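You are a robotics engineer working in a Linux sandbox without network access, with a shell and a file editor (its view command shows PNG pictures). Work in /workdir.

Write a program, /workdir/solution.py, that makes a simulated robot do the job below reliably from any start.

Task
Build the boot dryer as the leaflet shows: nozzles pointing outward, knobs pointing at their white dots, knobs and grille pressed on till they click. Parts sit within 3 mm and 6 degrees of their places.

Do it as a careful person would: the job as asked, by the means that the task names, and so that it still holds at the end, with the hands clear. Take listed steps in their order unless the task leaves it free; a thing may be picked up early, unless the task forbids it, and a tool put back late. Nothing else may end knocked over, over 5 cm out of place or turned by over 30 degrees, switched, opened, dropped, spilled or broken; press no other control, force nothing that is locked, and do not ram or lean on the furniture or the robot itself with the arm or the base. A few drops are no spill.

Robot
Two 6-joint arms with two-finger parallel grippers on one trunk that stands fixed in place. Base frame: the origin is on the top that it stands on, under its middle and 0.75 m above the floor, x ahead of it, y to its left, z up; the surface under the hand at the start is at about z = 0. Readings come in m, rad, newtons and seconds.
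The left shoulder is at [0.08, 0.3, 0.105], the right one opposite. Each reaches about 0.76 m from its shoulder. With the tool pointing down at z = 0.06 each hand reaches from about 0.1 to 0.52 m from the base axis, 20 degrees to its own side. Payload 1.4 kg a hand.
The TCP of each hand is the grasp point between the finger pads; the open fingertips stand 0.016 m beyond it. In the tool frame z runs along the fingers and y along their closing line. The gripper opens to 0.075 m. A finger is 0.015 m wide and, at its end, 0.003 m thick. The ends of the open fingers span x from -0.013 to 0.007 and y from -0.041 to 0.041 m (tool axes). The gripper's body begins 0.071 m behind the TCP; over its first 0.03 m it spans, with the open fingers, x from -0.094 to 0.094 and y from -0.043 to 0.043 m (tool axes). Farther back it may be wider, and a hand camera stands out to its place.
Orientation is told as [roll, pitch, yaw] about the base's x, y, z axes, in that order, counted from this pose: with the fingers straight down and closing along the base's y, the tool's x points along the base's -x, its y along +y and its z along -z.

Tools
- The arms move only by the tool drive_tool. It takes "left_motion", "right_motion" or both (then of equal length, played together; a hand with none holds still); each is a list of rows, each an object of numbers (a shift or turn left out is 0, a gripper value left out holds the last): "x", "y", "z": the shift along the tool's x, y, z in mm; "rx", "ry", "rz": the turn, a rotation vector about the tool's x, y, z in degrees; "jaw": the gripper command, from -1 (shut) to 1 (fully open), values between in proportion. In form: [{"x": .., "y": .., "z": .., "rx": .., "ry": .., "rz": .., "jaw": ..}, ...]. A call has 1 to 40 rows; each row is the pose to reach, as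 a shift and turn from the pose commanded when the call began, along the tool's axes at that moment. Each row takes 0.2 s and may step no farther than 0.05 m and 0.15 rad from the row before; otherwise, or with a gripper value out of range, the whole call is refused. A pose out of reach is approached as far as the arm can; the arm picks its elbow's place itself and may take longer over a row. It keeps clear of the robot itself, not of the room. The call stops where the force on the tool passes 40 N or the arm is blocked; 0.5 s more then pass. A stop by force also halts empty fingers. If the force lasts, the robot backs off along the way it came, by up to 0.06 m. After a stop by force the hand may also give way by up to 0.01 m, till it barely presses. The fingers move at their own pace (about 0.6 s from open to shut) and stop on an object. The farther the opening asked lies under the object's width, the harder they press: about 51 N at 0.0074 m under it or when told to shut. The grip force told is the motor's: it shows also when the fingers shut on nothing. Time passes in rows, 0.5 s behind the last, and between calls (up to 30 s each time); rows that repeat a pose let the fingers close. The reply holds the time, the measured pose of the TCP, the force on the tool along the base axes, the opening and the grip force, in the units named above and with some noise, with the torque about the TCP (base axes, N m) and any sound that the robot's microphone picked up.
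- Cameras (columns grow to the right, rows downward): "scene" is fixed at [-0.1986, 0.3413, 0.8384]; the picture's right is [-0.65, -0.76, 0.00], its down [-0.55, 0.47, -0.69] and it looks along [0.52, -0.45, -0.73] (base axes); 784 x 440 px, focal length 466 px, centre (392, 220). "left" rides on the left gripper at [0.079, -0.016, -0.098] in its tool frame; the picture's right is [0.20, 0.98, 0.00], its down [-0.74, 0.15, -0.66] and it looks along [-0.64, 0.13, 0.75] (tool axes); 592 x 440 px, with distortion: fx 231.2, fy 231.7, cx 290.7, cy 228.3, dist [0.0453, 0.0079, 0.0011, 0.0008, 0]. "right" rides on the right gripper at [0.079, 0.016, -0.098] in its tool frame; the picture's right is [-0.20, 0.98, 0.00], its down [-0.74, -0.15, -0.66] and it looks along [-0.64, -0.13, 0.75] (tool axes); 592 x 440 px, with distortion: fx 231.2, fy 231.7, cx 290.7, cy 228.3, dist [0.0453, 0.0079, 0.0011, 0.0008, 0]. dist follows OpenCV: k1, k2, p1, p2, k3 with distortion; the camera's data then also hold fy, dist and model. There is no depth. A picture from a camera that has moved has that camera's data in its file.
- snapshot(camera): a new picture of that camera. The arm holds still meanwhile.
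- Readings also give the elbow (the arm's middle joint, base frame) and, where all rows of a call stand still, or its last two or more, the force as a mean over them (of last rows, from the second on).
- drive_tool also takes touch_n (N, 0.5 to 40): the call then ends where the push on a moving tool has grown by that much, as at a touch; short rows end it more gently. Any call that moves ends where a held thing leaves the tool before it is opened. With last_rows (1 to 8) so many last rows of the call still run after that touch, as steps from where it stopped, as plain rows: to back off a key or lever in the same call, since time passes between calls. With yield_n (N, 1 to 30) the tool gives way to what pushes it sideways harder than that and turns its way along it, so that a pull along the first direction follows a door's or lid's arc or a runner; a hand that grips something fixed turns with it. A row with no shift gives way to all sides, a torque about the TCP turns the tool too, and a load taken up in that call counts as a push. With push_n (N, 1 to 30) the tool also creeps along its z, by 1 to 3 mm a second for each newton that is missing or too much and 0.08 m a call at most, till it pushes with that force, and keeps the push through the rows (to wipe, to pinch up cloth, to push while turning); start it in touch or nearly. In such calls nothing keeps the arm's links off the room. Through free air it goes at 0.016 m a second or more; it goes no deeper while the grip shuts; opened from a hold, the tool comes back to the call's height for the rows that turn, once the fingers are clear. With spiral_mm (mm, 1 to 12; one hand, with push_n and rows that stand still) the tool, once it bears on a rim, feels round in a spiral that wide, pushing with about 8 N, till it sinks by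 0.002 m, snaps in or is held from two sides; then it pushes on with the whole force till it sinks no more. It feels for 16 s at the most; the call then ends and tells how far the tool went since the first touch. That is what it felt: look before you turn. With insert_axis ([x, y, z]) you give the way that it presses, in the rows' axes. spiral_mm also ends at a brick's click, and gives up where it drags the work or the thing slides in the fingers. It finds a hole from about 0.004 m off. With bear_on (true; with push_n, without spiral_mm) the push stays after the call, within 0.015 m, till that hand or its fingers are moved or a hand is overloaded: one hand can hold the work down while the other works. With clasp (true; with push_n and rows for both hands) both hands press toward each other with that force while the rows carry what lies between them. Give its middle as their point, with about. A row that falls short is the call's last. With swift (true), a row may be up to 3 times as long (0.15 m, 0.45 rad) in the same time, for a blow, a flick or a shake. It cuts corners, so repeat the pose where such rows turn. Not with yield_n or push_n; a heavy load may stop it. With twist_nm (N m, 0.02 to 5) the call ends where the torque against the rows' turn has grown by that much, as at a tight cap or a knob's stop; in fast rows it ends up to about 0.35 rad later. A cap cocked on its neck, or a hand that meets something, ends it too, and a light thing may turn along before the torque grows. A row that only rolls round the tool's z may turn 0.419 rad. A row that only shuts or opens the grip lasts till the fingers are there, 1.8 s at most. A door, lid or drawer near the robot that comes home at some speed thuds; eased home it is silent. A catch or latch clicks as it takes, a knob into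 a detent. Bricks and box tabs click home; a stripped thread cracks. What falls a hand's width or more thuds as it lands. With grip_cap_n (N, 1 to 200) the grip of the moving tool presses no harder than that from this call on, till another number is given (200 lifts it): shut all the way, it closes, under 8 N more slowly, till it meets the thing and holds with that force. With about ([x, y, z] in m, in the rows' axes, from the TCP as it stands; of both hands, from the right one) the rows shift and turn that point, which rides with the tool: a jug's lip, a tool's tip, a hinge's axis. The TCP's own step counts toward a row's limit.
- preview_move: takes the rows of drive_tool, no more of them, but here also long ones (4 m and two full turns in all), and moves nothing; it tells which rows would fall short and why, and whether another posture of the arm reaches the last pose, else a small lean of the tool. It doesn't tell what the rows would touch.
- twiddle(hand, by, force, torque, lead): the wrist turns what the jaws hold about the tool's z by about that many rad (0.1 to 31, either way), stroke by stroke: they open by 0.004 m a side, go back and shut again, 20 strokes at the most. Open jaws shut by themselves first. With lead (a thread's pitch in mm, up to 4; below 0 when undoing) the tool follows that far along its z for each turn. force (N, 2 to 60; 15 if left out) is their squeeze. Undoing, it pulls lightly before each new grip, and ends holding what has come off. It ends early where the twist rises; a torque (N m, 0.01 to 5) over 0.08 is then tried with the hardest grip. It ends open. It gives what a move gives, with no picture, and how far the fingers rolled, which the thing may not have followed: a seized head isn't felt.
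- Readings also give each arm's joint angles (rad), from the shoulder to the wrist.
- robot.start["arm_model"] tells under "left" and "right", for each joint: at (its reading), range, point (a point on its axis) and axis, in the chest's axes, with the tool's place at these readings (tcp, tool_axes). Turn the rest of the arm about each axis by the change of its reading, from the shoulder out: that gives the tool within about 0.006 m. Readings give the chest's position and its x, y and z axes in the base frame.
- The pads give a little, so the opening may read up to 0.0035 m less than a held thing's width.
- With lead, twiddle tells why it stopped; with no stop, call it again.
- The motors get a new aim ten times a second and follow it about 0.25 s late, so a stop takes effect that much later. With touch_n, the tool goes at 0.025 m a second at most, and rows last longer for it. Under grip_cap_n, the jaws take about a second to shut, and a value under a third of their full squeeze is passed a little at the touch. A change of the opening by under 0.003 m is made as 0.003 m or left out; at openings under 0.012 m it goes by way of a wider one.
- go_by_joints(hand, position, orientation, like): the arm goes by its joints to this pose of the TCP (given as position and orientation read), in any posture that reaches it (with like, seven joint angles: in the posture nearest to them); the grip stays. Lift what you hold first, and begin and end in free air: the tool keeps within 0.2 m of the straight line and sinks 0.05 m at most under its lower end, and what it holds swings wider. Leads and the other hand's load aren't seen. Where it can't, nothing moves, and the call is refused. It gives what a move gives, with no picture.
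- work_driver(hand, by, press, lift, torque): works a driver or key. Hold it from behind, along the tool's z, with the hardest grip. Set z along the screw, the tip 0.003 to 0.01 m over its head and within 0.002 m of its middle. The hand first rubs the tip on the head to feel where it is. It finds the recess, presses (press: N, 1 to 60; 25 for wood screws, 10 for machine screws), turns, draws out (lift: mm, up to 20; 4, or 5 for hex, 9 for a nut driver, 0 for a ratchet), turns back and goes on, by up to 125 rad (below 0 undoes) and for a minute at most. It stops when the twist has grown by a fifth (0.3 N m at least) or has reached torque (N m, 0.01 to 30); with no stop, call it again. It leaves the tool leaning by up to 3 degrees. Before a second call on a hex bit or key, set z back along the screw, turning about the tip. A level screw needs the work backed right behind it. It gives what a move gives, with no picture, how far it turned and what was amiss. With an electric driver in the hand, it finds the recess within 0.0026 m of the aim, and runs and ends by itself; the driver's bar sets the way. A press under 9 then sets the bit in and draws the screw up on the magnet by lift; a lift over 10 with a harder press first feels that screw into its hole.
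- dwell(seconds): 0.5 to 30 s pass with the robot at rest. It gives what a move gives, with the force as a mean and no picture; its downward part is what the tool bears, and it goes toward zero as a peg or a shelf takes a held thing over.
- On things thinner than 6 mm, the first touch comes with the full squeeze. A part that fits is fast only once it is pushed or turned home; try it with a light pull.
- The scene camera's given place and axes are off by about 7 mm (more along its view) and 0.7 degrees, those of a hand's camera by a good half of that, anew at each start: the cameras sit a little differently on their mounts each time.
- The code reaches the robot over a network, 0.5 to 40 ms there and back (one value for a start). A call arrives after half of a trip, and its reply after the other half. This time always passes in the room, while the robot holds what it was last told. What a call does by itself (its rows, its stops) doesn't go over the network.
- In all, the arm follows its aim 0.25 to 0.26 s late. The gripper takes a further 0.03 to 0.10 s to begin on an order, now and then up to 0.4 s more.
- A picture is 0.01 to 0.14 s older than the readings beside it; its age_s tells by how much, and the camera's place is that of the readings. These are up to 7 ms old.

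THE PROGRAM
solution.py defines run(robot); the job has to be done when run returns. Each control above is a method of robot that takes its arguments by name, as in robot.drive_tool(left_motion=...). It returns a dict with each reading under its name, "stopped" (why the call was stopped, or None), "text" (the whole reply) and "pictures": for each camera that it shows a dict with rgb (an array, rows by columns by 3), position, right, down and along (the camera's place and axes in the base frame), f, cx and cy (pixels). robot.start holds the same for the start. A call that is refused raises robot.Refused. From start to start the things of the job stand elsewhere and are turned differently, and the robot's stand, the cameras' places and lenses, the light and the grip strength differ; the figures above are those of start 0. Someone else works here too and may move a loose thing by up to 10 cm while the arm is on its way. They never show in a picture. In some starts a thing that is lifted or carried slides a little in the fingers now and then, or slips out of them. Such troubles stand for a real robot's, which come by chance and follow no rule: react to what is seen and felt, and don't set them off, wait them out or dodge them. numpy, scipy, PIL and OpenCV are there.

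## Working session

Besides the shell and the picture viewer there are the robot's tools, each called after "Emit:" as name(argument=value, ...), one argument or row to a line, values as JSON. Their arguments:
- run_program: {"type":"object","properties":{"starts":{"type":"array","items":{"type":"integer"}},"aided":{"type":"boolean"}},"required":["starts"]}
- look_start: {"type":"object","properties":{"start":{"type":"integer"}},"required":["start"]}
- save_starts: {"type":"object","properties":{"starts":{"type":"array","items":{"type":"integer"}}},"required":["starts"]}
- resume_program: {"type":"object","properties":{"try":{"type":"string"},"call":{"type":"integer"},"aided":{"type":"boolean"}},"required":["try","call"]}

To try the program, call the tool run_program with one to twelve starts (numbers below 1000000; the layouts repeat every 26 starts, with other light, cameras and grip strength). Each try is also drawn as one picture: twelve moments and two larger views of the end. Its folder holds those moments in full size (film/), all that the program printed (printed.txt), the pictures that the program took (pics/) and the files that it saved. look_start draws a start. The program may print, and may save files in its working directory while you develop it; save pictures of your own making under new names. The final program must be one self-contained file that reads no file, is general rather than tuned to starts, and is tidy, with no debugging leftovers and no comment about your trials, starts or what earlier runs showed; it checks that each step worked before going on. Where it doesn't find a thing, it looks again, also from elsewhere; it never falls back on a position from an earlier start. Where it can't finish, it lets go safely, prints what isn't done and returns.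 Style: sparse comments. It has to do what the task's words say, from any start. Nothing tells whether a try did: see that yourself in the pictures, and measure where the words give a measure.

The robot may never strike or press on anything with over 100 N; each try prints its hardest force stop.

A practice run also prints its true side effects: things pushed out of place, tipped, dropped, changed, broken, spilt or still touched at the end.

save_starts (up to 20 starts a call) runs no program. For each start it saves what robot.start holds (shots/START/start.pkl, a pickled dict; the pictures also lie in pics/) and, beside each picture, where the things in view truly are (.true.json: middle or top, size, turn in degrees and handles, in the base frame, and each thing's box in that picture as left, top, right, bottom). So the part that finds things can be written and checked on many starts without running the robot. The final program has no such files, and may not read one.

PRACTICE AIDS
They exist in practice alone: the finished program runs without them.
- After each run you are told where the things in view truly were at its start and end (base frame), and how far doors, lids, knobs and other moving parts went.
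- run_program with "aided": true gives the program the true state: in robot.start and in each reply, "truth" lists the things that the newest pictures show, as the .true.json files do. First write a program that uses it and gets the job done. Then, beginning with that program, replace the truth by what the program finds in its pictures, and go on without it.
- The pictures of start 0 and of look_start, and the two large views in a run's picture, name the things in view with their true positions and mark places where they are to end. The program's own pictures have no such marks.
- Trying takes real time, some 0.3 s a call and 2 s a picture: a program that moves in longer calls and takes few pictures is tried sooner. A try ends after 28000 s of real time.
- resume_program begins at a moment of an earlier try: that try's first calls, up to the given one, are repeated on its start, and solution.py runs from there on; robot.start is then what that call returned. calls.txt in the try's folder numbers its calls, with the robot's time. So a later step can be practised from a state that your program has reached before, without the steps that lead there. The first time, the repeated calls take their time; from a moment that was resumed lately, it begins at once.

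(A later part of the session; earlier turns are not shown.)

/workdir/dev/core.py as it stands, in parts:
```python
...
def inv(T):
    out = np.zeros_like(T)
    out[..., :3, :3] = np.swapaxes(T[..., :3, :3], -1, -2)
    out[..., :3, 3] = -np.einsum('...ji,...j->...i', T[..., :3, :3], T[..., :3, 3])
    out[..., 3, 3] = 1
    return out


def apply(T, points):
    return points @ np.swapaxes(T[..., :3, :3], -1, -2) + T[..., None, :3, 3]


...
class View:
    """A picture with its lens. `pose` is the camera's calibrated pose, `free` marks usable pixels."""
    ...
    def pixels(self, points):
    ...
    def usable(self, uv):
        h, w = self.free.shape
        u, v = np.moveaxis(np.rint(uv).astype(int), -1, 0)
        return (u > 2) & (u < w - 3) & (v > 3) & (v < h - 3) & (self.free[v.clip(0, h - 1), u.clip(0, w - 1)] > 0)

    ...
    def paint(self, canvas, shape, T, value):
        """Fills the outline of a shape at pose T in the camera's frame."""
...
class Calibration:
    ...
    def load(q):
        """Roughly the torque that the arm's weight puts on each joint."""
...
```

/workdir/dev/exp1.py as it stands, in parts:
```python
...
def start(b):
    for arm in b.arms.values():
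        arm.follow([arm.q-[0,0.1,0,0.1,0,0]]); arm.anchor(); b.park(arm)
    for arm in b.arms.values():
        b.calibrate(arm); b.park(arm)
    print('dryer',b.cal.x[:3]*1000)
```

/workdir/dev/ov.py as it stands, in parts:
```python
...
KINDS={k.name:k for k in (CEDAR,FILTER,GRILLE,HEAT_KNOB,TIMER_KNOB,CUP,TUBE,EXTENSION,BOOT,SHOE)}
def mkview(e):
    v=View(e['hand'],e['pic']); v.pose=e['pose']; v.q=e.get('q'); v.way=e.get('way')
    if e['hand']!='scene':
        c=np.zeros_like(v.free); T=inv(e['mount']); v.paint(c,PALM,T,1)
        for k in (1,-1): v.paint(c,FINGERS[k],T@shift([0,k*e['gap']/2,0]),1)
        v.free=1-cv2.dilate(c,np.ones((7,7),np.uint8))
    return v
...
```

View /workdir/v/a.png

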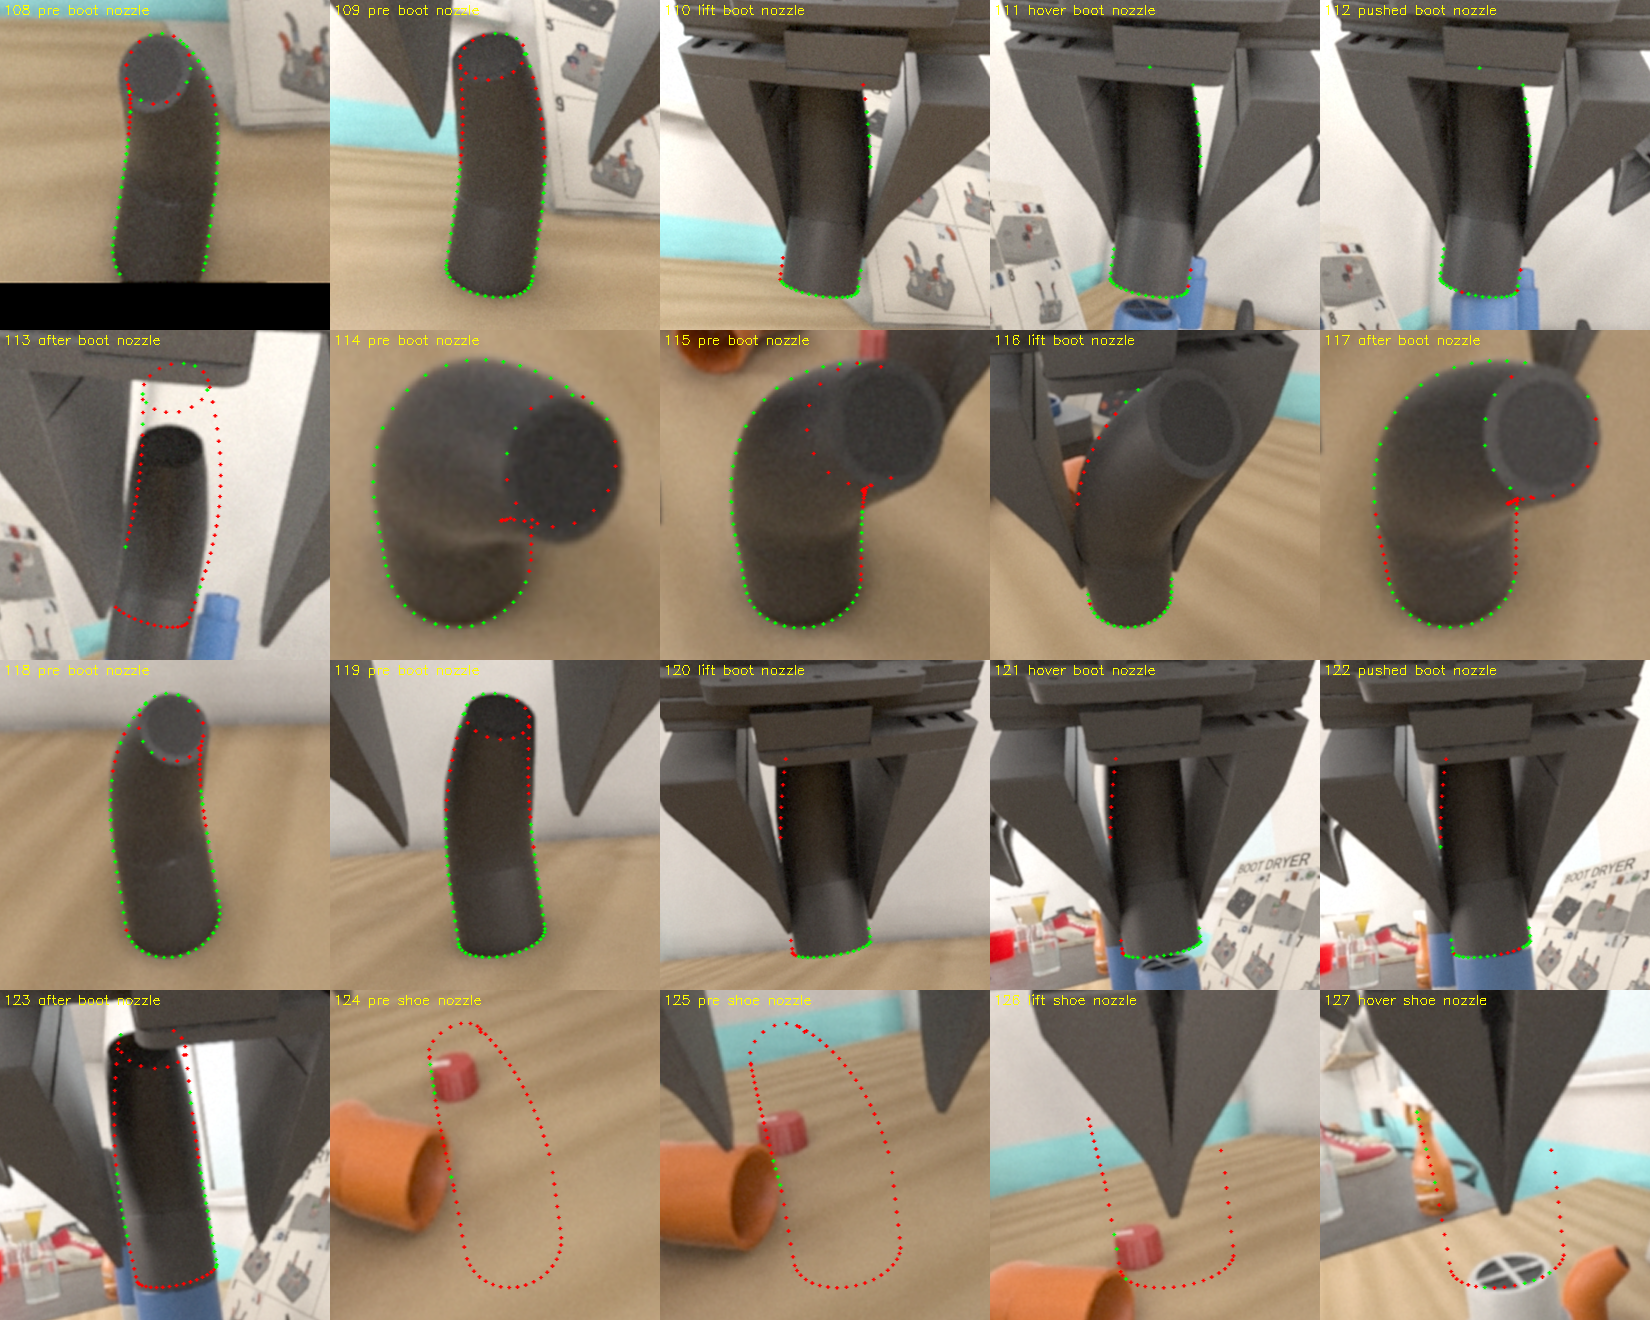

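```bash
cd /workdir/dev && cat > t7.py <<'EOF'
from ov import *
import json,glob
np.set_printoptions(precision=2,suppress=True,linewidth=160)
def ref(v):
    g=np.stack(np.meshgrid(np.linspace(-0.05,0.6,50),np.linspace(-0.6,0.6,90),[0]),-1).reshape(-1,3)
    P=apply(inv(v.pose),g); uv=v.pixels(P); ok=v.usable(uv)&(P[:,2]>0.02); L=np.log(v.image+6); F=np.dstack([L[...,0]-L[...,1],L[...,2]-L[...,1],L[...,1]])
    s=F[uv[ok,1].astype(int),uv[ok,0].astype(int)]; w=(s[:,0]>0.1)&(s[:,0]<0.5)&(s[:,1]<-0.2)&(s[:,1]>-0.75)
    r=np.median(s[w],0); return F-r,r,s[w]-r
L=pickle.load(open('/workdir/runs/008_start1/log.pkl','rb'))
for i in (18,19,24,30,42,48,54,72,78,96,108,114,130,125):
    e=L[i]; v=mkview(e); F,r,s=ref(v); c=np.zeros_like(v.free); v.paint(c,KINDS[e['kind']].shape,e['T'],1); c=cv2.erode(c,np.ones((5,5)))&v.free
    p=F[c>0]; print(i,e['kind'],'ref',r,'wood sd',s.std(0),'part',*np.percentile(p,[10,50,90],axis=0).T)
for n in range(26):
    if n==7: continue
    st=pickle.load(open(f'/workdir/shots/{n}/start.pkl','rb')); out=[]
    for cam in ('scene','left','right'):
        v=View(cam,st['pictures'][cam]); F,r,s=ref(v); out.append(f'{r} {s.std(0)}')
    if n%3==0: print(n,*out)
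EOF
python3 t7.py; python3 ov.py ../runs/008_start1/log.pkl 18,19,24,25,26,27,29,30,32,35,42,43,44,45,47,49,51,53,75,99
```

```text
18 cedar block ref [ 0.21 -0.34  4.84] wood sd [0.03 0.03 0.17] part [0.2  0.27 0.29] [-0.08 -0.05 -0.01] [-0.67 -0.47 -0.21]
19 cedar block ref [ 0.21 -0.34  4.81] wood sd [0.04 0.03 0.19] part [0.22 0.28 0.3 ] [-0.09 -0.06 -0.02] [-0.7  -0.49 -0.34]
24 filter ref [ 0.18 -0.29  5.11] wood sd [0.02 0.04 0.24] part [-0.77 -0.59 -0.16] [-0.15 -0.04  0.25] [-0.52 -0.29  0.14]
30 grille ref [ 0.18 -0.29  5.1 ] wood sd [0.03 0.03 0.26] part [-0.18 -0.17 -0.04] [0.09 0.26 0.27] [-0.67 -0.1   0.23]
42 timer knob ref [ 0.22 -0.34  4.8 ] wood sd [0.02 0.03 0.17] part [-0.16 -0.14 -0.07] [0.21 0.29 0.32] [-1.29 -0.94 -0.73]
48 drip cup ref [ 0.2  -0.33  4.94] wood sd [0.04 0.04 0.19] part [-0.85 -0.62 -0.02] [0.08 0.74 0.86] [-1.14 -0.63 -0.26]
54 drip cup ref [ 0.23 -0.34  4.77] wood sd [0.02 0.03 0.15] part [-0.9  -0.55 -0.05] [0.12 0.73 0.88] [-1.26 -0.68 -0.3 ]
72 air tube ref [ 0.18 -0.3   5.14] wood sd [0.01 0.03 0.13] part [-0.17 -0.13 -0.09] [0.18 0.24 0.28] [-0.4  -0.09  0.24]
78 air tube ref [ 0.23 -0.35  4.72] wood sd [0.01 0.03 0.11] part [-0.2  -0.18 -0.17] [0.28 0.3  0.31] [0.07 0.38 0.51]
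96 extension ref [ 0.18 -0.31  5.08] wood sd [0.03 0.03 0.32] part [-0.64 -0.56 -0.31] [0.54 0.71 0.74] [-0.7  -0.49 -0.25]
108 boot nozzle ref [ 0.19 -0.32  4.87] wood sd [0.04 0.04 0.31] part [-0.15 -0.05 -0.  ] [0.08 0.16 0.29] [-1.33 -1.18 -0.88]
114 boot nozzle ref [ 0.2  -0.31  4.92] wood sd [0.03 0.05 0.32] part [-0.15 -0.1  -0.02] [0.07 0.22 0.27] [-1.45 -1.08 -0.87]
130 shoe nozzle ref [ 0.19 -0.31  4.98] wood sd [0.04 0.03 0.21] part [0.44 0.55 0.61] [-0.8  -0.53 -0.23] [-0.53 -0.29 -0.09]
125 shoe nozzle ref [ 0.22 -0.33  4.75] wood sd [0.02 0.03 0.21] part [-0.02  0.01  0.04] [-0.03 -0.    0.2 ] [-0.14  0.01  0.12]
0 [ 0.25 -0.3   4.81] [0.03 0.03 0.2 ] [ 0.19 -0.33  4.94] [0.03 0.03 0.14] [ 0.21 -0.29  4.91] [0.02 0.03 0.23]
3 [ 0.19 -0.32  4.48] [0.03 0.03 0.24] [ 0.23 -0.31  4.72] [0.03 0.03 0.24] [ 0.21 -0.31  4.57] [0.03 0.03 0.23]
6 [ 0.24 -0.34  4.72] [0.03 0.04 0.22] [ 0.19 -0.3   4.63] [0.02 0.03 0.27] [ 0.21 -0.32  4.56] [0.02 0.03 0.2 ]
9 [ 0.19 -0.35  4.77] [0.03 0.04 0.21] [ 0.18 -0.37  4.9 ] [0.03 0.04 0.23] [ 0.17 -0.34  4.62] [0.04 0.04 0.35]
12 [ 0.19 -0.31  4.69] [0.03 0.04 0.2 ] [ 0.19 -0.3   4.85] [0.05 0.03 0.2 ] [ 0.19 -0.31  4.57] [0.03 0.04 0.33]
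15 [ 0.19 -0.3   4.62] [0.03 0.03 0.22] [ 0.21 -0.31  4.67] [0.03 0.03 0.24] [ 0.15 -0.27  4.66] [0.01 0.02 0.16]
18 [ 0.19 -0.3   4.79] [0.03 0.03 0.2 ] [ 0.16 -0.29  4.89] [0.03 0.03 0.23] [ 0.21 -0.32  4.67] [0.04 0.03 0.17]
21 [ 0.21 -0.34  4.73] [0.03 0.03 0.24] [ 0.2  -0.34  4.85] [0.03 0.03 0.21] [ 0.19 -0.33  4.64] [0.01 0.03 0.17]
24 [ 0.22 -0.38  4.73] [0.04 0.05 0.25] [ 0.18 -0.34  4.72] [0.03 0.03 0.26] [ 0.2  -0.38  4.75] [0.03 0.03 0.19]
```

View /workdir/v/a.png

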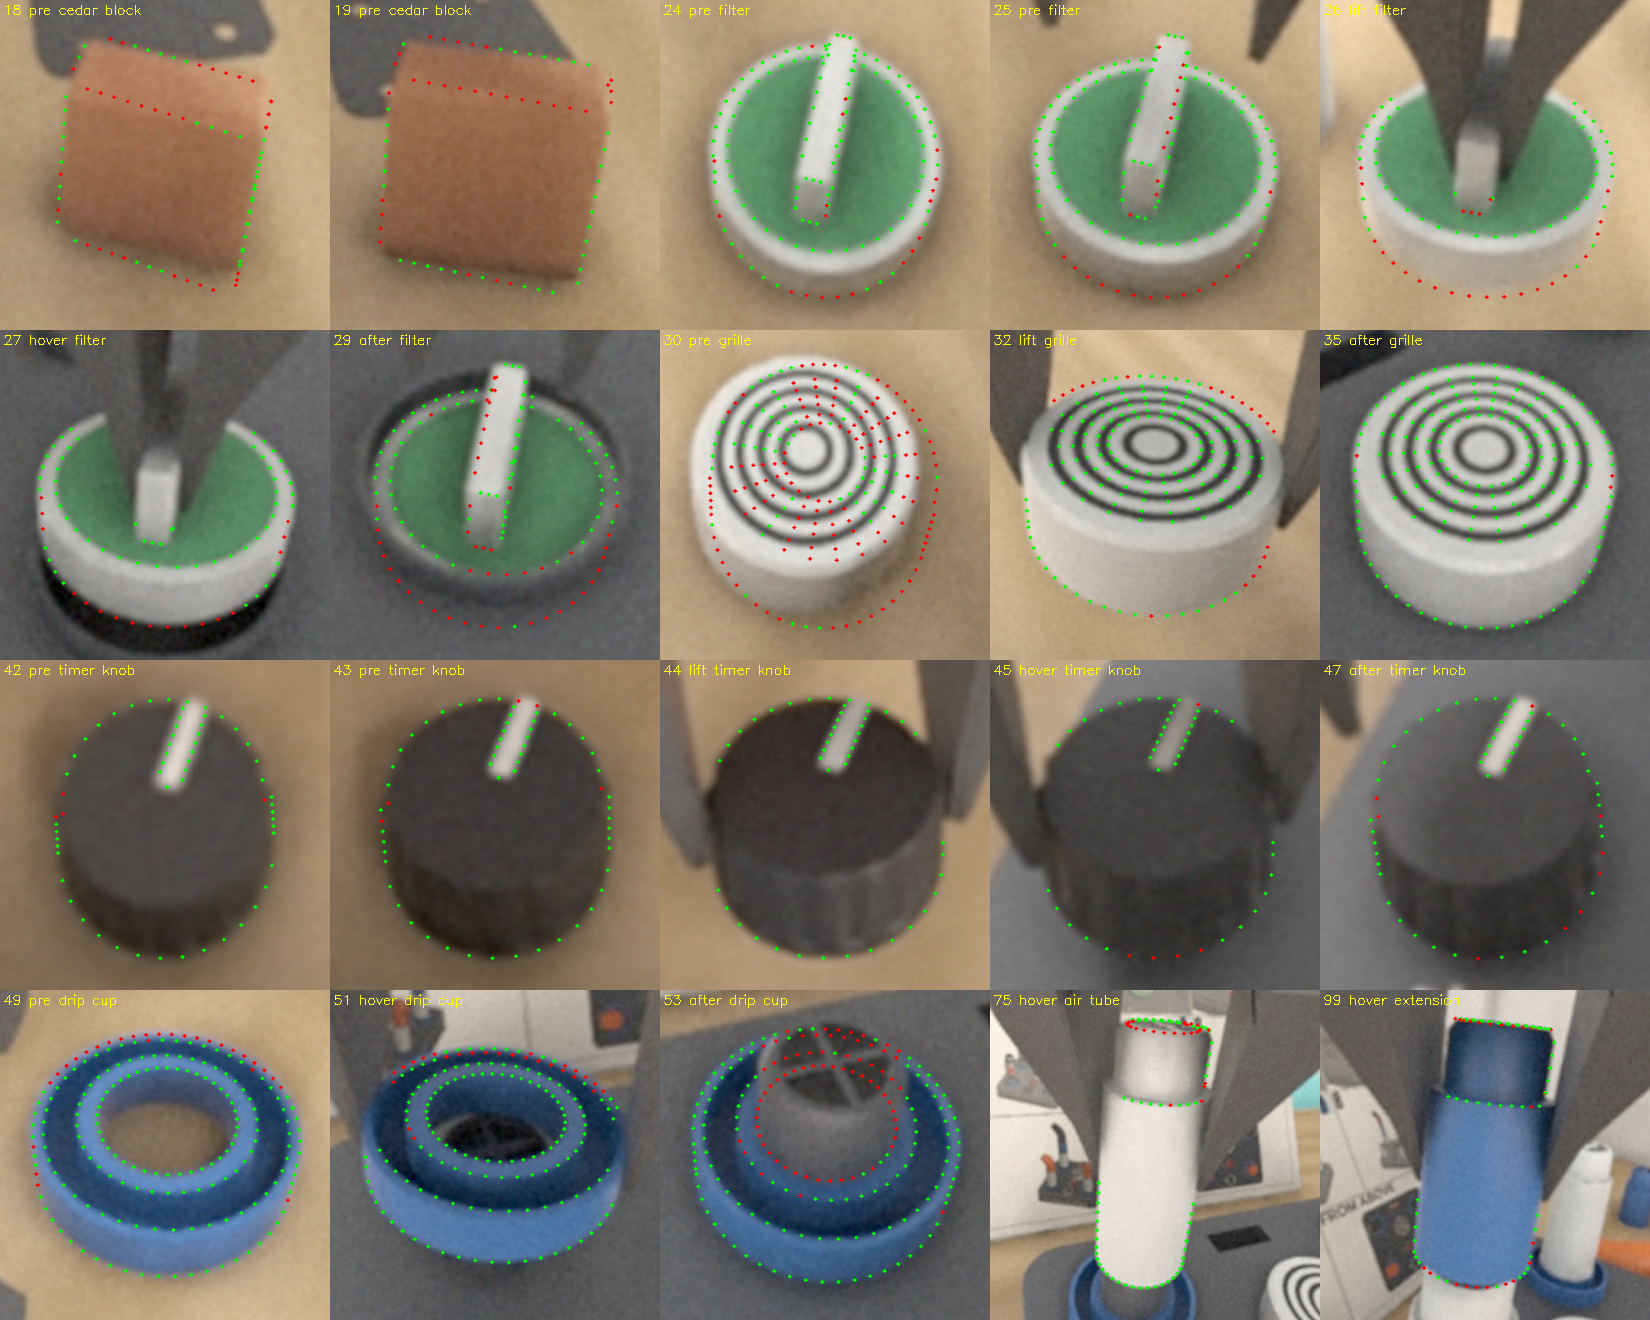

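```bash
cd /workdir; ls; wc -l src/*.py dev/*.py
```

```text
build.py
d1
dev
pics
runs
shots
solution.py
src
start0
v
   156 src/00_head.py
   261 src/10_shapes.py
   176 src/20_vision.py
   103 src/30_calibration.py
   122 src/40_arm.py
    88 src/50_space.py
    85 src/60_parts.py
   144 src/65_scene.py
    29 dev/ba.py
  1135 dev/core.py
   130 dev/exp1.py
    35 dev/kin.py
    12 dev/mont.py
    29 dev/ov.py
    87 dev/shapes.py
    37 dev/t1.py
    11 dev/t2.py
    12 dev/t3.py
    25 dev/t4.py
    38 dev/t5.py
    12 dev/t6.py
    18 dev/t7.py
   121 dev/vis.py
    49 dev/x.py
    12 dev/zoom.py
  2927 total
```

```bash
cd /workdir; cat src/00_head.py src/10_shapes.py
```

```text
"""Builds the boot dryer from its loose parts.

The hand cameras calibrate the arms on the dryer's base. Each part is then found, gripped, measured
in the fingers, lined up over its place, pushed home and checked by fitting its shape to the pictures.
Lengths are in metres, angles in radians, poses are 4 x 4 matrices in the robot's base frame.
"""
import itertools
from dataclasses import dataclass, field

import cv2
import numpy as np
from scipy.sparse.csgraph import dijkstra
from scipy.spatial import ConvexHull
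from scipy.spatial.transform import Rotation

MM = 0.001
DEG = np.pi / 180
X, Y, Z = np.eye(3)


class Failed(Exception):
    pass


# ---------------------------------------------------------------- geometry

def norm(v):
    return np.linalg.norm(v, axis=-1)


def unit(v):
    return v / np.maximum(norm(v), 1e-12)[..., None]


def wrap(angle, period=2 * np.pi):
    return (angle + period / 2) % period - period / 2


def shift(p):
    p = np.asarray(p, float)
    T = np.tile(np.eye(4), p.shape[:-1] + (1, 1))
    T[..., :3, 3] = p
    return T


def turn(axis, angle):
    angle = np.asarray(angle, float)
    T = np.tile(np.eye(4), angle.shape + (1, 1))
    i, j = (axis + 1) % 3, (axis + 2) % 3
    T[..., i, i] = T[..., j, j] = np.cos(angle)
    T[..., j, i] = np.sin(angle)
    T[..., i, j] = -np.sin(angle)
    return T


def standing(x, y, yaw=0.0, z=0.0):
    return shift([x, y, z]) @ turn(2, yaw)


def inv(T):
    out = np.zeros_like(T)
    out[..., :3, :3] = np.swapaxes(T[..., :3, :3], -1, -2)
    out[..., :3, 3] = -np.einsum('...ji,...j->...i', T[..., :3, :3], T[..., :3, 3])
    out[..., 3, 3] = 1
    return out


def apply(T, points):
    return points @ np.swapaxes(T[..., :3, :3], -1, -2) + T[..., None, :3, 3]


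def from_twist(x):
    T = shift(x[:3])
    T[:3, :3] = Rotation.from_rotvec(x[3:]).as_matrix()
    return T


def to_twist(T):
    return np.r_[T[:3, 3], Rotation.from_matrix(T[:3, :3]).as_rotvec()]


def adjoint(T):
    R = T[:3, :3]
    return np.block([[R, np.cross(T[:3, 3], R.T).T], [np.zeros((3, 3)), R]])


def heading(T):
    return np.arctan2(T[..., 1, 0], T[..., 0, 0])


def lean(T):
    return np.arccos(np.clip(T[..., 2, 2], -1, 1))


def circle(n):
    a = (np.arange(n) + 0.5) * 2 * np.pi / n
    return np.c_[np.cos(a), np.sin(a), np.zeros(n)]


def between(a, b, n):
    return np.linspace(a, b, 2 * n + 1)[1::2]


# ---------------------------------------------------------------- arm kinematics

DOWN = np.diag([-1.0, 1, -1, 1])
SHOULDER = {'left': shift([0.06, 0.3, 0.105]), 'right': shift([0.06, -0.3, 0.105])}
JOINT_AXES = (2, 1, 1, 1, 0, 2)
LINKS = shift([[0, 0, 0], [0.02, 0, 0], [0, 0, 0.264], [-0.06, 0, 0.245], [0, 0, 0.074], [0, 0, 0]])
FLANGE = shift([0.044, 0, 0.1663])
Q_MIN = np.array([-2.55, -1.53, 0.04, -1.535, -1.535, -2.055])
Q_MAX = np.array([2.55, 2.05, 3.05, 1.535, 1.535, 2.055])
MOUNT = {
    hand: from_twist(np.r_[0.0786, 0.0162 * side, -0.0975, Rotation.from_matrix(
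        [[-0.2029 * side, -0.7384, -0.6431], [0.9792, -0.1531 * side, -0.1332 * side],
         [0, -0.6567, 0.7542]]).as_rotvec()])
    for hand, side in (('left', -1), ('right', 1))}


def chain(root, q):
    """Frames of the six joints and of the tool, for one posture or many."""
    frames, T = [], root
    for k, axis in enumerate(JOINT_AXES):
        T = T @ LINKS[k] @ turn(axis, q[..., k])
        frames.append(T)
    return frames + [T @ FLANGE]


def solve_joints(root, tool):
    """The elbow-up posture for a tool pose; NaN where it is out of reach."""
    wrist = inv(root) @ tool @ inv(FLANGE)
    x, y, z = np.moveaxis(wrist[..., :3, 3], -1, 0)
    swing = np.arctan2(y, x)
    M = turn(2, -swing) @ wrist
    tip = np.arcsin(np.clip(-M[..., 1, 2], -1, 1))
    pitch = (np.arctan2(M[..., 0, 2], M[..., 2, 2]) + 0.5) % (2 * np.pi) - 0.5
    roll = heading(inv(turn(1, pitch) @ turn(0, tip)) @ M)
    r = np.hypot(x, y) - 0.02 - 0.074 * np.sin(pitch)
    h = z - 0.074 * np.cos(pitch)
    a, b = 0.264, np.hypot(0.06, 0.245)
    c = (r * r + h * h - a * a - b * b) / (2 * a * b)
    bend = np.arccos(np.where(np.abs(c) < 1, c, np.nan))
    lift = np.arctan2(r, h) - np.arctan2(b * np.sin(bend), a + b * np.cos(bend))
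    elbow = bend + np.arctan2(0.06, 0.245)
    return np.stack([swing, lift, elbow, pitch - lift - elbow, tip, roll], -1)


def joint_room(q):
    """Least distance from a joint limit or from a stretched elbow."""
    room = np.minimum(np.minimum(q - Q_MIN, Q_MAX - q).min(-1), (q[..., 2] - 0.5) / 3)
    return np.nan_to_num(room, nan=-1.0)


def pointing(position, yaw, tilt):
    """A tool pose whose fingers lean by tilt from straight down toward the heading yaw."""
    return shift(position) @ turn(2, yaw) @ turn(1, -np.asarray(tilt)) @ DOWN


# ---------------------------------------------------------------- shapes

def slab(low, high, corner=0.0):
    """A block: its pose, its half sizes and the radius of its four upright corners."""
    return shift(np.add(low, high) / 2), np.subtract(high, low) / 2, corner


def post(a, b, radius):
    T = shift(np.add(a, b) / 2)
    T[:3, :3] = Rotation.align_vectors([np.subtract(b, a)], [Z])[0].as_matrix()
    return T, np.array([radius, radius, norm(np.subtract(b, a)) / 2]), radius


def distance(blocks, points, reach=0.08):
    """Signed distance from each point to the nearest block, at most reach."""
    flat = points.reshape(-1, 3).T.astype(np.float32)
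    out = np.full(flat.shape[1], reach)
    for T, half, corner in blocks if flat.size else ():
        size = np.abs(T[:3, :3]) @ half + reach
        near = np.flatnonzero((np.abs(flat - T[:3, 3:].astype(np.float32)) < size[:, None]).all(0))
        if len(near):
            x, y, z = np.abs(T[:3, :3].T @ (flat[:, near] - T[:3, 3:])) - (half - [corner, corner, 0])[:, None]
            side = np.hypot(x.clip(0), y.clip(0)) + np.maximum(x, y).clip(None, 0) - corner
            gap = np.hypot(side.clip(0), z.clip(0)) + np.maximum(side, z).clip(None, 0)
            out[near] = np.minimum(out[near], gap)
    return out.reshape(points.shape[:-1])


class Shape:
    """A thing's edges, its curved outlines, the convex solids that hide things and the blocks that bound it.

    Built in millimetres. A line's sign is +1 where its outer side is the brighter one, -1 where it is
    the darker one and 0 where either may be; it shows only from the side that `face` points to.
    """

    def __init__(self):
        self.lines, self.sweeps, self.solids, self.blocks = [], [], [], []

    def line(self, points, tangent, outward, sign=0, face=(0, 0, 0)):
        def each(v):
            return np.broadcast_to(np.asarray(v, float), points.shape)
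        self.lines.append((points * MM, unit(each(tangent)), each(outward), np.full(len(points), sign), each(face)))

    def segment(self, a, b, outward, n, sign=0, face=(0, 0, 0)):
        self.line(between(a, b, n), np.subtract(b, a), outward, sign, face)

    def ring(self, r, z, n, sign=0, side=0, at=(0, 0)):
        """A circle on a top face (side 0), or only its near (+1) or far (-1) half."""
        u = circle(n)
        self.line(u * r + [*at, z], np.cross(Z, u), u, sign, side * u if side else Z)

    def sweep(self, centres, axes, radii, slopes):
        self.sweeps.append((centres * MM, axes, radii * MM, slopes))

    def solid(self, corners):
        corners = np.asarray(corners, float) * MM
        self.solids.append((corners, np.unique(ConvexHull(corners).equations.round(7), axis=0)))

    def rod(self, r, z0, z1, n, at=(0, 0), r1=None):
        r1 = r1 or r
        self.sweep(between([*at, z0], [*at, z1], n), np.tile(Z, (n, 1)), between(r, r1, n),
                   np.full(n, (r1 - r) / (z1 - z0)))
        self.solid(np.r_[circle(16) * r + [*at, z0], circle(16) * r1 + [*at, z1]])
        self.blocks.append(post(np.array([*at, z0]) * MM, np.array([*at, z1]) * MM, r * MM))

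    def can(self, r, top, height, n, m, r1=None):
        self.rod(r, 0, height, n, r1=r1)
        self.ring(top, height, m, side=-1)
        self.ring(r, 0, m, side=1)

    def box(self, hx, hy, z0, z1, n):
        for k in (1, -1):
            for z, low in ((z1, 0), (z0, 1)):
                out = 1 - 2 * low
                self.segment((-0.85 * hx, k * hy, z), (0.85 * hx, k * hy, z), (0, k, out), n, 0, (0, k * low, 0))
                self.segment((k * hx, -0.7 * hy, z), (k * hx, 0.7 * hy, z), (k, 0, out), 3, 0, (k * low, 0, 0))
            for j in (1, -1):
                self.segment((k * hx, j * hy, z0 + 2), (k * hx, j * hy, z1 - 2), (k, j, 0), int(z1 - z0) // 4)
        self.solid(list(itertools.product((hx, -hx), (hy, -hy), (z0, z1))))
        self.blocks.append(slab(np.array([-hx, -hy, z0]) * MM, np.array([hx, hy, z1]) * MM))

    def finish(self):
        self.lines = [np.concatenate(column) for column in zip(*self.lines)]
        self.sweeps = [np.concatenate(column) for column in zip(*self.sweeps)]
        self.corners = np.concatenate([corners for corners, _ in self.solids])
        self.middle = (self.corners.min(0) + self.corners.max(0)) / 2
        return self

    def blocks_at(self, pose):
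        return [(pose @ T, half, corner) for T, half, corner in self.blocks]

    def probes(self):
        """Points all over the shape."""
        ring = np.r_[circle(8), [0 * Z]]
        return np.concatenate([apply(T, ((ring if corner else np.sign(ring)) + k * Z) * half)
                               for T, half, corner in self.blocks
                               for k in np.linspace(-1, 1, 2 + int(half[2] / 0.015))])

    def edges(self, eye):
        """Edge points as seen from eye, their normals across the line of sight, signs and visibility."""
        points, tangent, outward, sign, face = self.lines
        ray = unit(points - eye)
        normal = np.cross(ray, tangent)
        shown = ((face * ray).sum(1) <= 0) & (norm(normal) > 0.12)
        normal = unit(normal) * np.where((normal * outward).sum(1) < 0, -1, 1)[:, None]
        if self.sweeps:
            centres, axes, radii, slopes = self.sweeps
            along = ((eye - centres) * axes).sum(1)
            across = eye - centres - along[:, None] * axes
            c = ((radii + slopes * along) / np.maximum(norm(across), 1e-6)).clip(-1, 1)[:, None]
            for k in (1, -1):
                u = c * unit(across) + k * np.sqrt(1 - c * c) * np.cross(axes, unit(across))
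                points = np.r_[points, centres + radii[:, None] * u]
                normal = np.r_[normal, unit(u - slopes[:, None] * axes)]
                shown = np.r_[shown, np.abs(c[:, 0]) < 0.97]
                sign = np.r_[sign, 0 * radii]
        return points, normal, sign, shown

    def hides(self, eye, points, grow=-0.7 * MM):
        hidden = np.zeros(len(points), bool)
        for _, planes in self.solids:
            rate = (points - eye) @ planes[:, :3].T
            t = -(planes[:, :3] @ eye + planes[:, 3] - grow) / np.where(np.abs(rate) < 1e-12, 1e-12, rate)
            hidden |= np.where(rate < 0, t, 0).max(1) < np.where(rate < 0, 1, t).min(1).clip(None, 1)
        return hidden


DECK, SPIGOT_TOP = 49.8, 84
SPIGOTS = [(68.2, 85.2), (68.2, -85.2), (-68, 85.2), (-68, -85.2)]
WELL_X, SLOT_X, HEAT_X, TIMER_X = 30, 97, -37.7, -91.9


def dryer_shape():
    s = Shape()
    hx, hy, corner = 120, 135, 22.3
    for z, inset, side in ((DECK - 0.4, 0.4, -1), (DECK - 1.4, 0.2, 1), (4.1, 0, 1)):
        for k, u in enumerate(np.split(circle(24), 4)):
            centre = [(hx - corner) * (1, -1, -1, 1)[k], (hy - corner) * (1, 1, -1, -1)[k], z]
            s.line(u * (corner - inset) + centre, np.cross(Z, u), u, 0, side * u)
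        for k in (1, -1):
            x, y = k * (hx - inset), k * (hy - inset)
            s.segment((x, corner - hy, z), (x, hy - corner, z), k * X, 30, 0, side * k * X)
            s.segment((corner - hx, y, z), (hx - corner, y, z), k * Y, 26, 0, side * k * Y)
    rim = circle(16) * corner + np.sign(circle(16)) * [hx - corner, hy - corner, 0]
    s.solid(np.r_[rim + 4.1 * Z, rim + (DECK - 0.4) * Z])
    s.blocks.append(slab(np.array([-hx, -hy, 0]) * MM, np.array([hx, hy, DECK]) * MM, corner * MM))
    s.blocks.append(post(WELL_X * MM * X, np.array([WELL_X, 0, 56]) * MM, 27 * MM))
    for x, y in SPIGOTS:
        s.rod(15.35, DECK, SPIGOT_TOP - 1.5, 8, (x, y))
        s.ring(15.35, DECK, 24, side=1, at=(x, y))
        s.ring(11.66, SPIGOT_TOP, 24, 1, at=(x, y))
        for a, b in itertools.product((X, -X), (Y, -Y)):
            for out, run in ((a, b), (b, a)):
                start = np.array([x, y, SPIGOT_TOP]) + 1.43 * out
                s.segment(start + 3 * run, start + 10 * run, out, 2, -1, Z)
    s.ring(23.62, 56.15, 48, 1, at=(WELL_X, 0))
    s.ring(27.15, DECK, 40, side=1, at=(WELL_X, 0))
    for k in (1, -1):
        s.segment((SLOT_X + k * 7.05, -18, DECK), (SLOT_X + k * 7.05, 18, DECK), k * X, 10, 1, Z)
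        s.segment((SLOT_X - 5, k * 20.6, DECK), (SLOT_X + 5, k * 20.6, DECK), k * Y, 4, 1, Z)
    for x in (HEAT_X, TIMER_X):
        s.ring(3.04, DECK, 16, -1, at=(x, 23))
        s.ring(2.6, 57, 8, -1, at=(x, 0))
    return s.finish()


def tube_shape(shoulder, height, spigot=15.5, rim=18.4, top=14.2, vent=11.4):
    s = Shape()
    s.can(19, rim, shoulder, int(shoulder // 4.5), 40)
    s.ring(rim, shoulder, 40, side=1)
    s.rod(spigot, shoulder, height - 1.5, 5)
    s.ring(top, height, 32, side=-1)
    s.ring(vent, height, 24, 1)
    return s.finish()


def cup_shape(wall=12.5, top=30, inner=27.7, hub=20.3, hole=15.8):
    s = Shape()
    s.can(30, top, wall, 4, 56)
    s.ring(inner, wall, 48, 1)
    s.ring(hub, 14, 40, -1)
    s.ring(hole, 14, 40, 1)
    s.solid(np.r_[circle(16) * hub, circle(16) * hub + 14 * Z])
    return s.finish()


def grille_shape(r=29.8, top=29.2, first=24.2, pitch=5.55, width=2.5):
    s = Shape()
    s.can(r, top, 22, 6, 56)
    for k in range(3):
        s.ring(first - k * pitch, 22, 24, 1)
        s.ring(first - k * pitch - width, 22, 24, -1)
    return s.finish()


def filter_shape(r=23.3, top=23.5, disc=12.5, green=20.6, hx=15.7, hy=3.0):
    s = Shape()
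    s.can(r, top, disc, 3, 48)
    s.ring(green, disc, 40, 1)
    s.box(hx, hy, disc, 28, 8)
    return s.finish()


def cedar_shape(hx=20, hy=7, height=45):
    s = Shape()
    s.box(hx, hy, 0, height, 12)
    return s.finish()


def knob_shape(r=17, r1=16, top=14.9, height=18, start=1.5, end=15.3, half=1.8):
    s = Shape()
    s.can(r, top, height, 6, 32, r1)
    for k in (1, -1):
        s.segment((start + 1, k * half, height), (end - 1, k * half, height), k * Y, 8, -1, Z)
    s.segment((start, -0.5, height), (start, 0.5, height), -X, 1, -1, Z)
    return s.finish()


def nozzle_shape(collar, x1, z1, x2, z2, r0, r1, r2):
    s = Shape()
    s.rod(19, 0, collar, 6)
    s.ring(19, 0, 40, side=1)
    a, b, c = np.array([[0, 0, collar], [x1, 0, z1], [x2, 0, z2]])
    taper = np.polyfit([0, 0.5, 1], [r0, r1, r2], 2)

    def stations(t):
        k = t[:, None]
        speed = 2 * (1 - k) * (b - a) + 2 * k * (c - b)
        return ((1 - k) ** 2 * a + 2 * k * (1 - k) * b + k * k * c, unit(speed), np.polyval(taper, t),
                np.polyval(np.polyder(taper), t) / norm(speed))

    s.sweep(*stations(between(0, 1, 18)))
    centres, axes, radii, _ = stations(np.linspace(0, 1, 5))
    spokes = [circle(16) @ [np.cross(Y, axis), Y, axis] for axis in axes]
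    rings = [centre + r * u for centre, r, u in zip(centres, radii, spokes)]
    for k in range(4):
        s.solid(np.r_[rings[k], rings[k + 1]])
        s.blocks.append(post(centres[k] * MM, centres[k + 1] * MM, radii[k:k + 2].mean() * MM))
    s.line(rings[-1], np.cross(axes[-1], spokes[-1]), spokes[-1] + axes[-1])
    return s.finish()


def finger_shape(side):
    """One finger in the tool frame with the jaws shut; side is the sign of its y."""
    s = Shape()
    tip = [(6, 0, 16), (2, 0, 16), (6, 3, 16), (2, 3, 16)]
    knee = [(6, 0, 3), (-10, 0, 6), (6, 5, 3), (-10, 5, 6)]
    root = [(10, 3, -60), (-68, 3, -48), (10, 24, -58), (-68, 24, -48)]
    plate = [(10, 3, -70), (-68, 3, -70), (10, 24, -70), (-68, 24, -70)]
    for lower, upper in ((tip, knee), (knee, root), (root, plate)):
        s.solid(np.array(lower + upper) * [1, side, 1])
    s.segment((6, 0, 0), (6, 0, 1), X, 1)
    return s.finish()


DRYER = dryer_shape()
FINGERS = {side: finger_shape(side) for side in (1, -1)}
PALM = Shape()
PALM.solid(list(itertools.product((13, -94), (55, -55), (-69, -110))))
```

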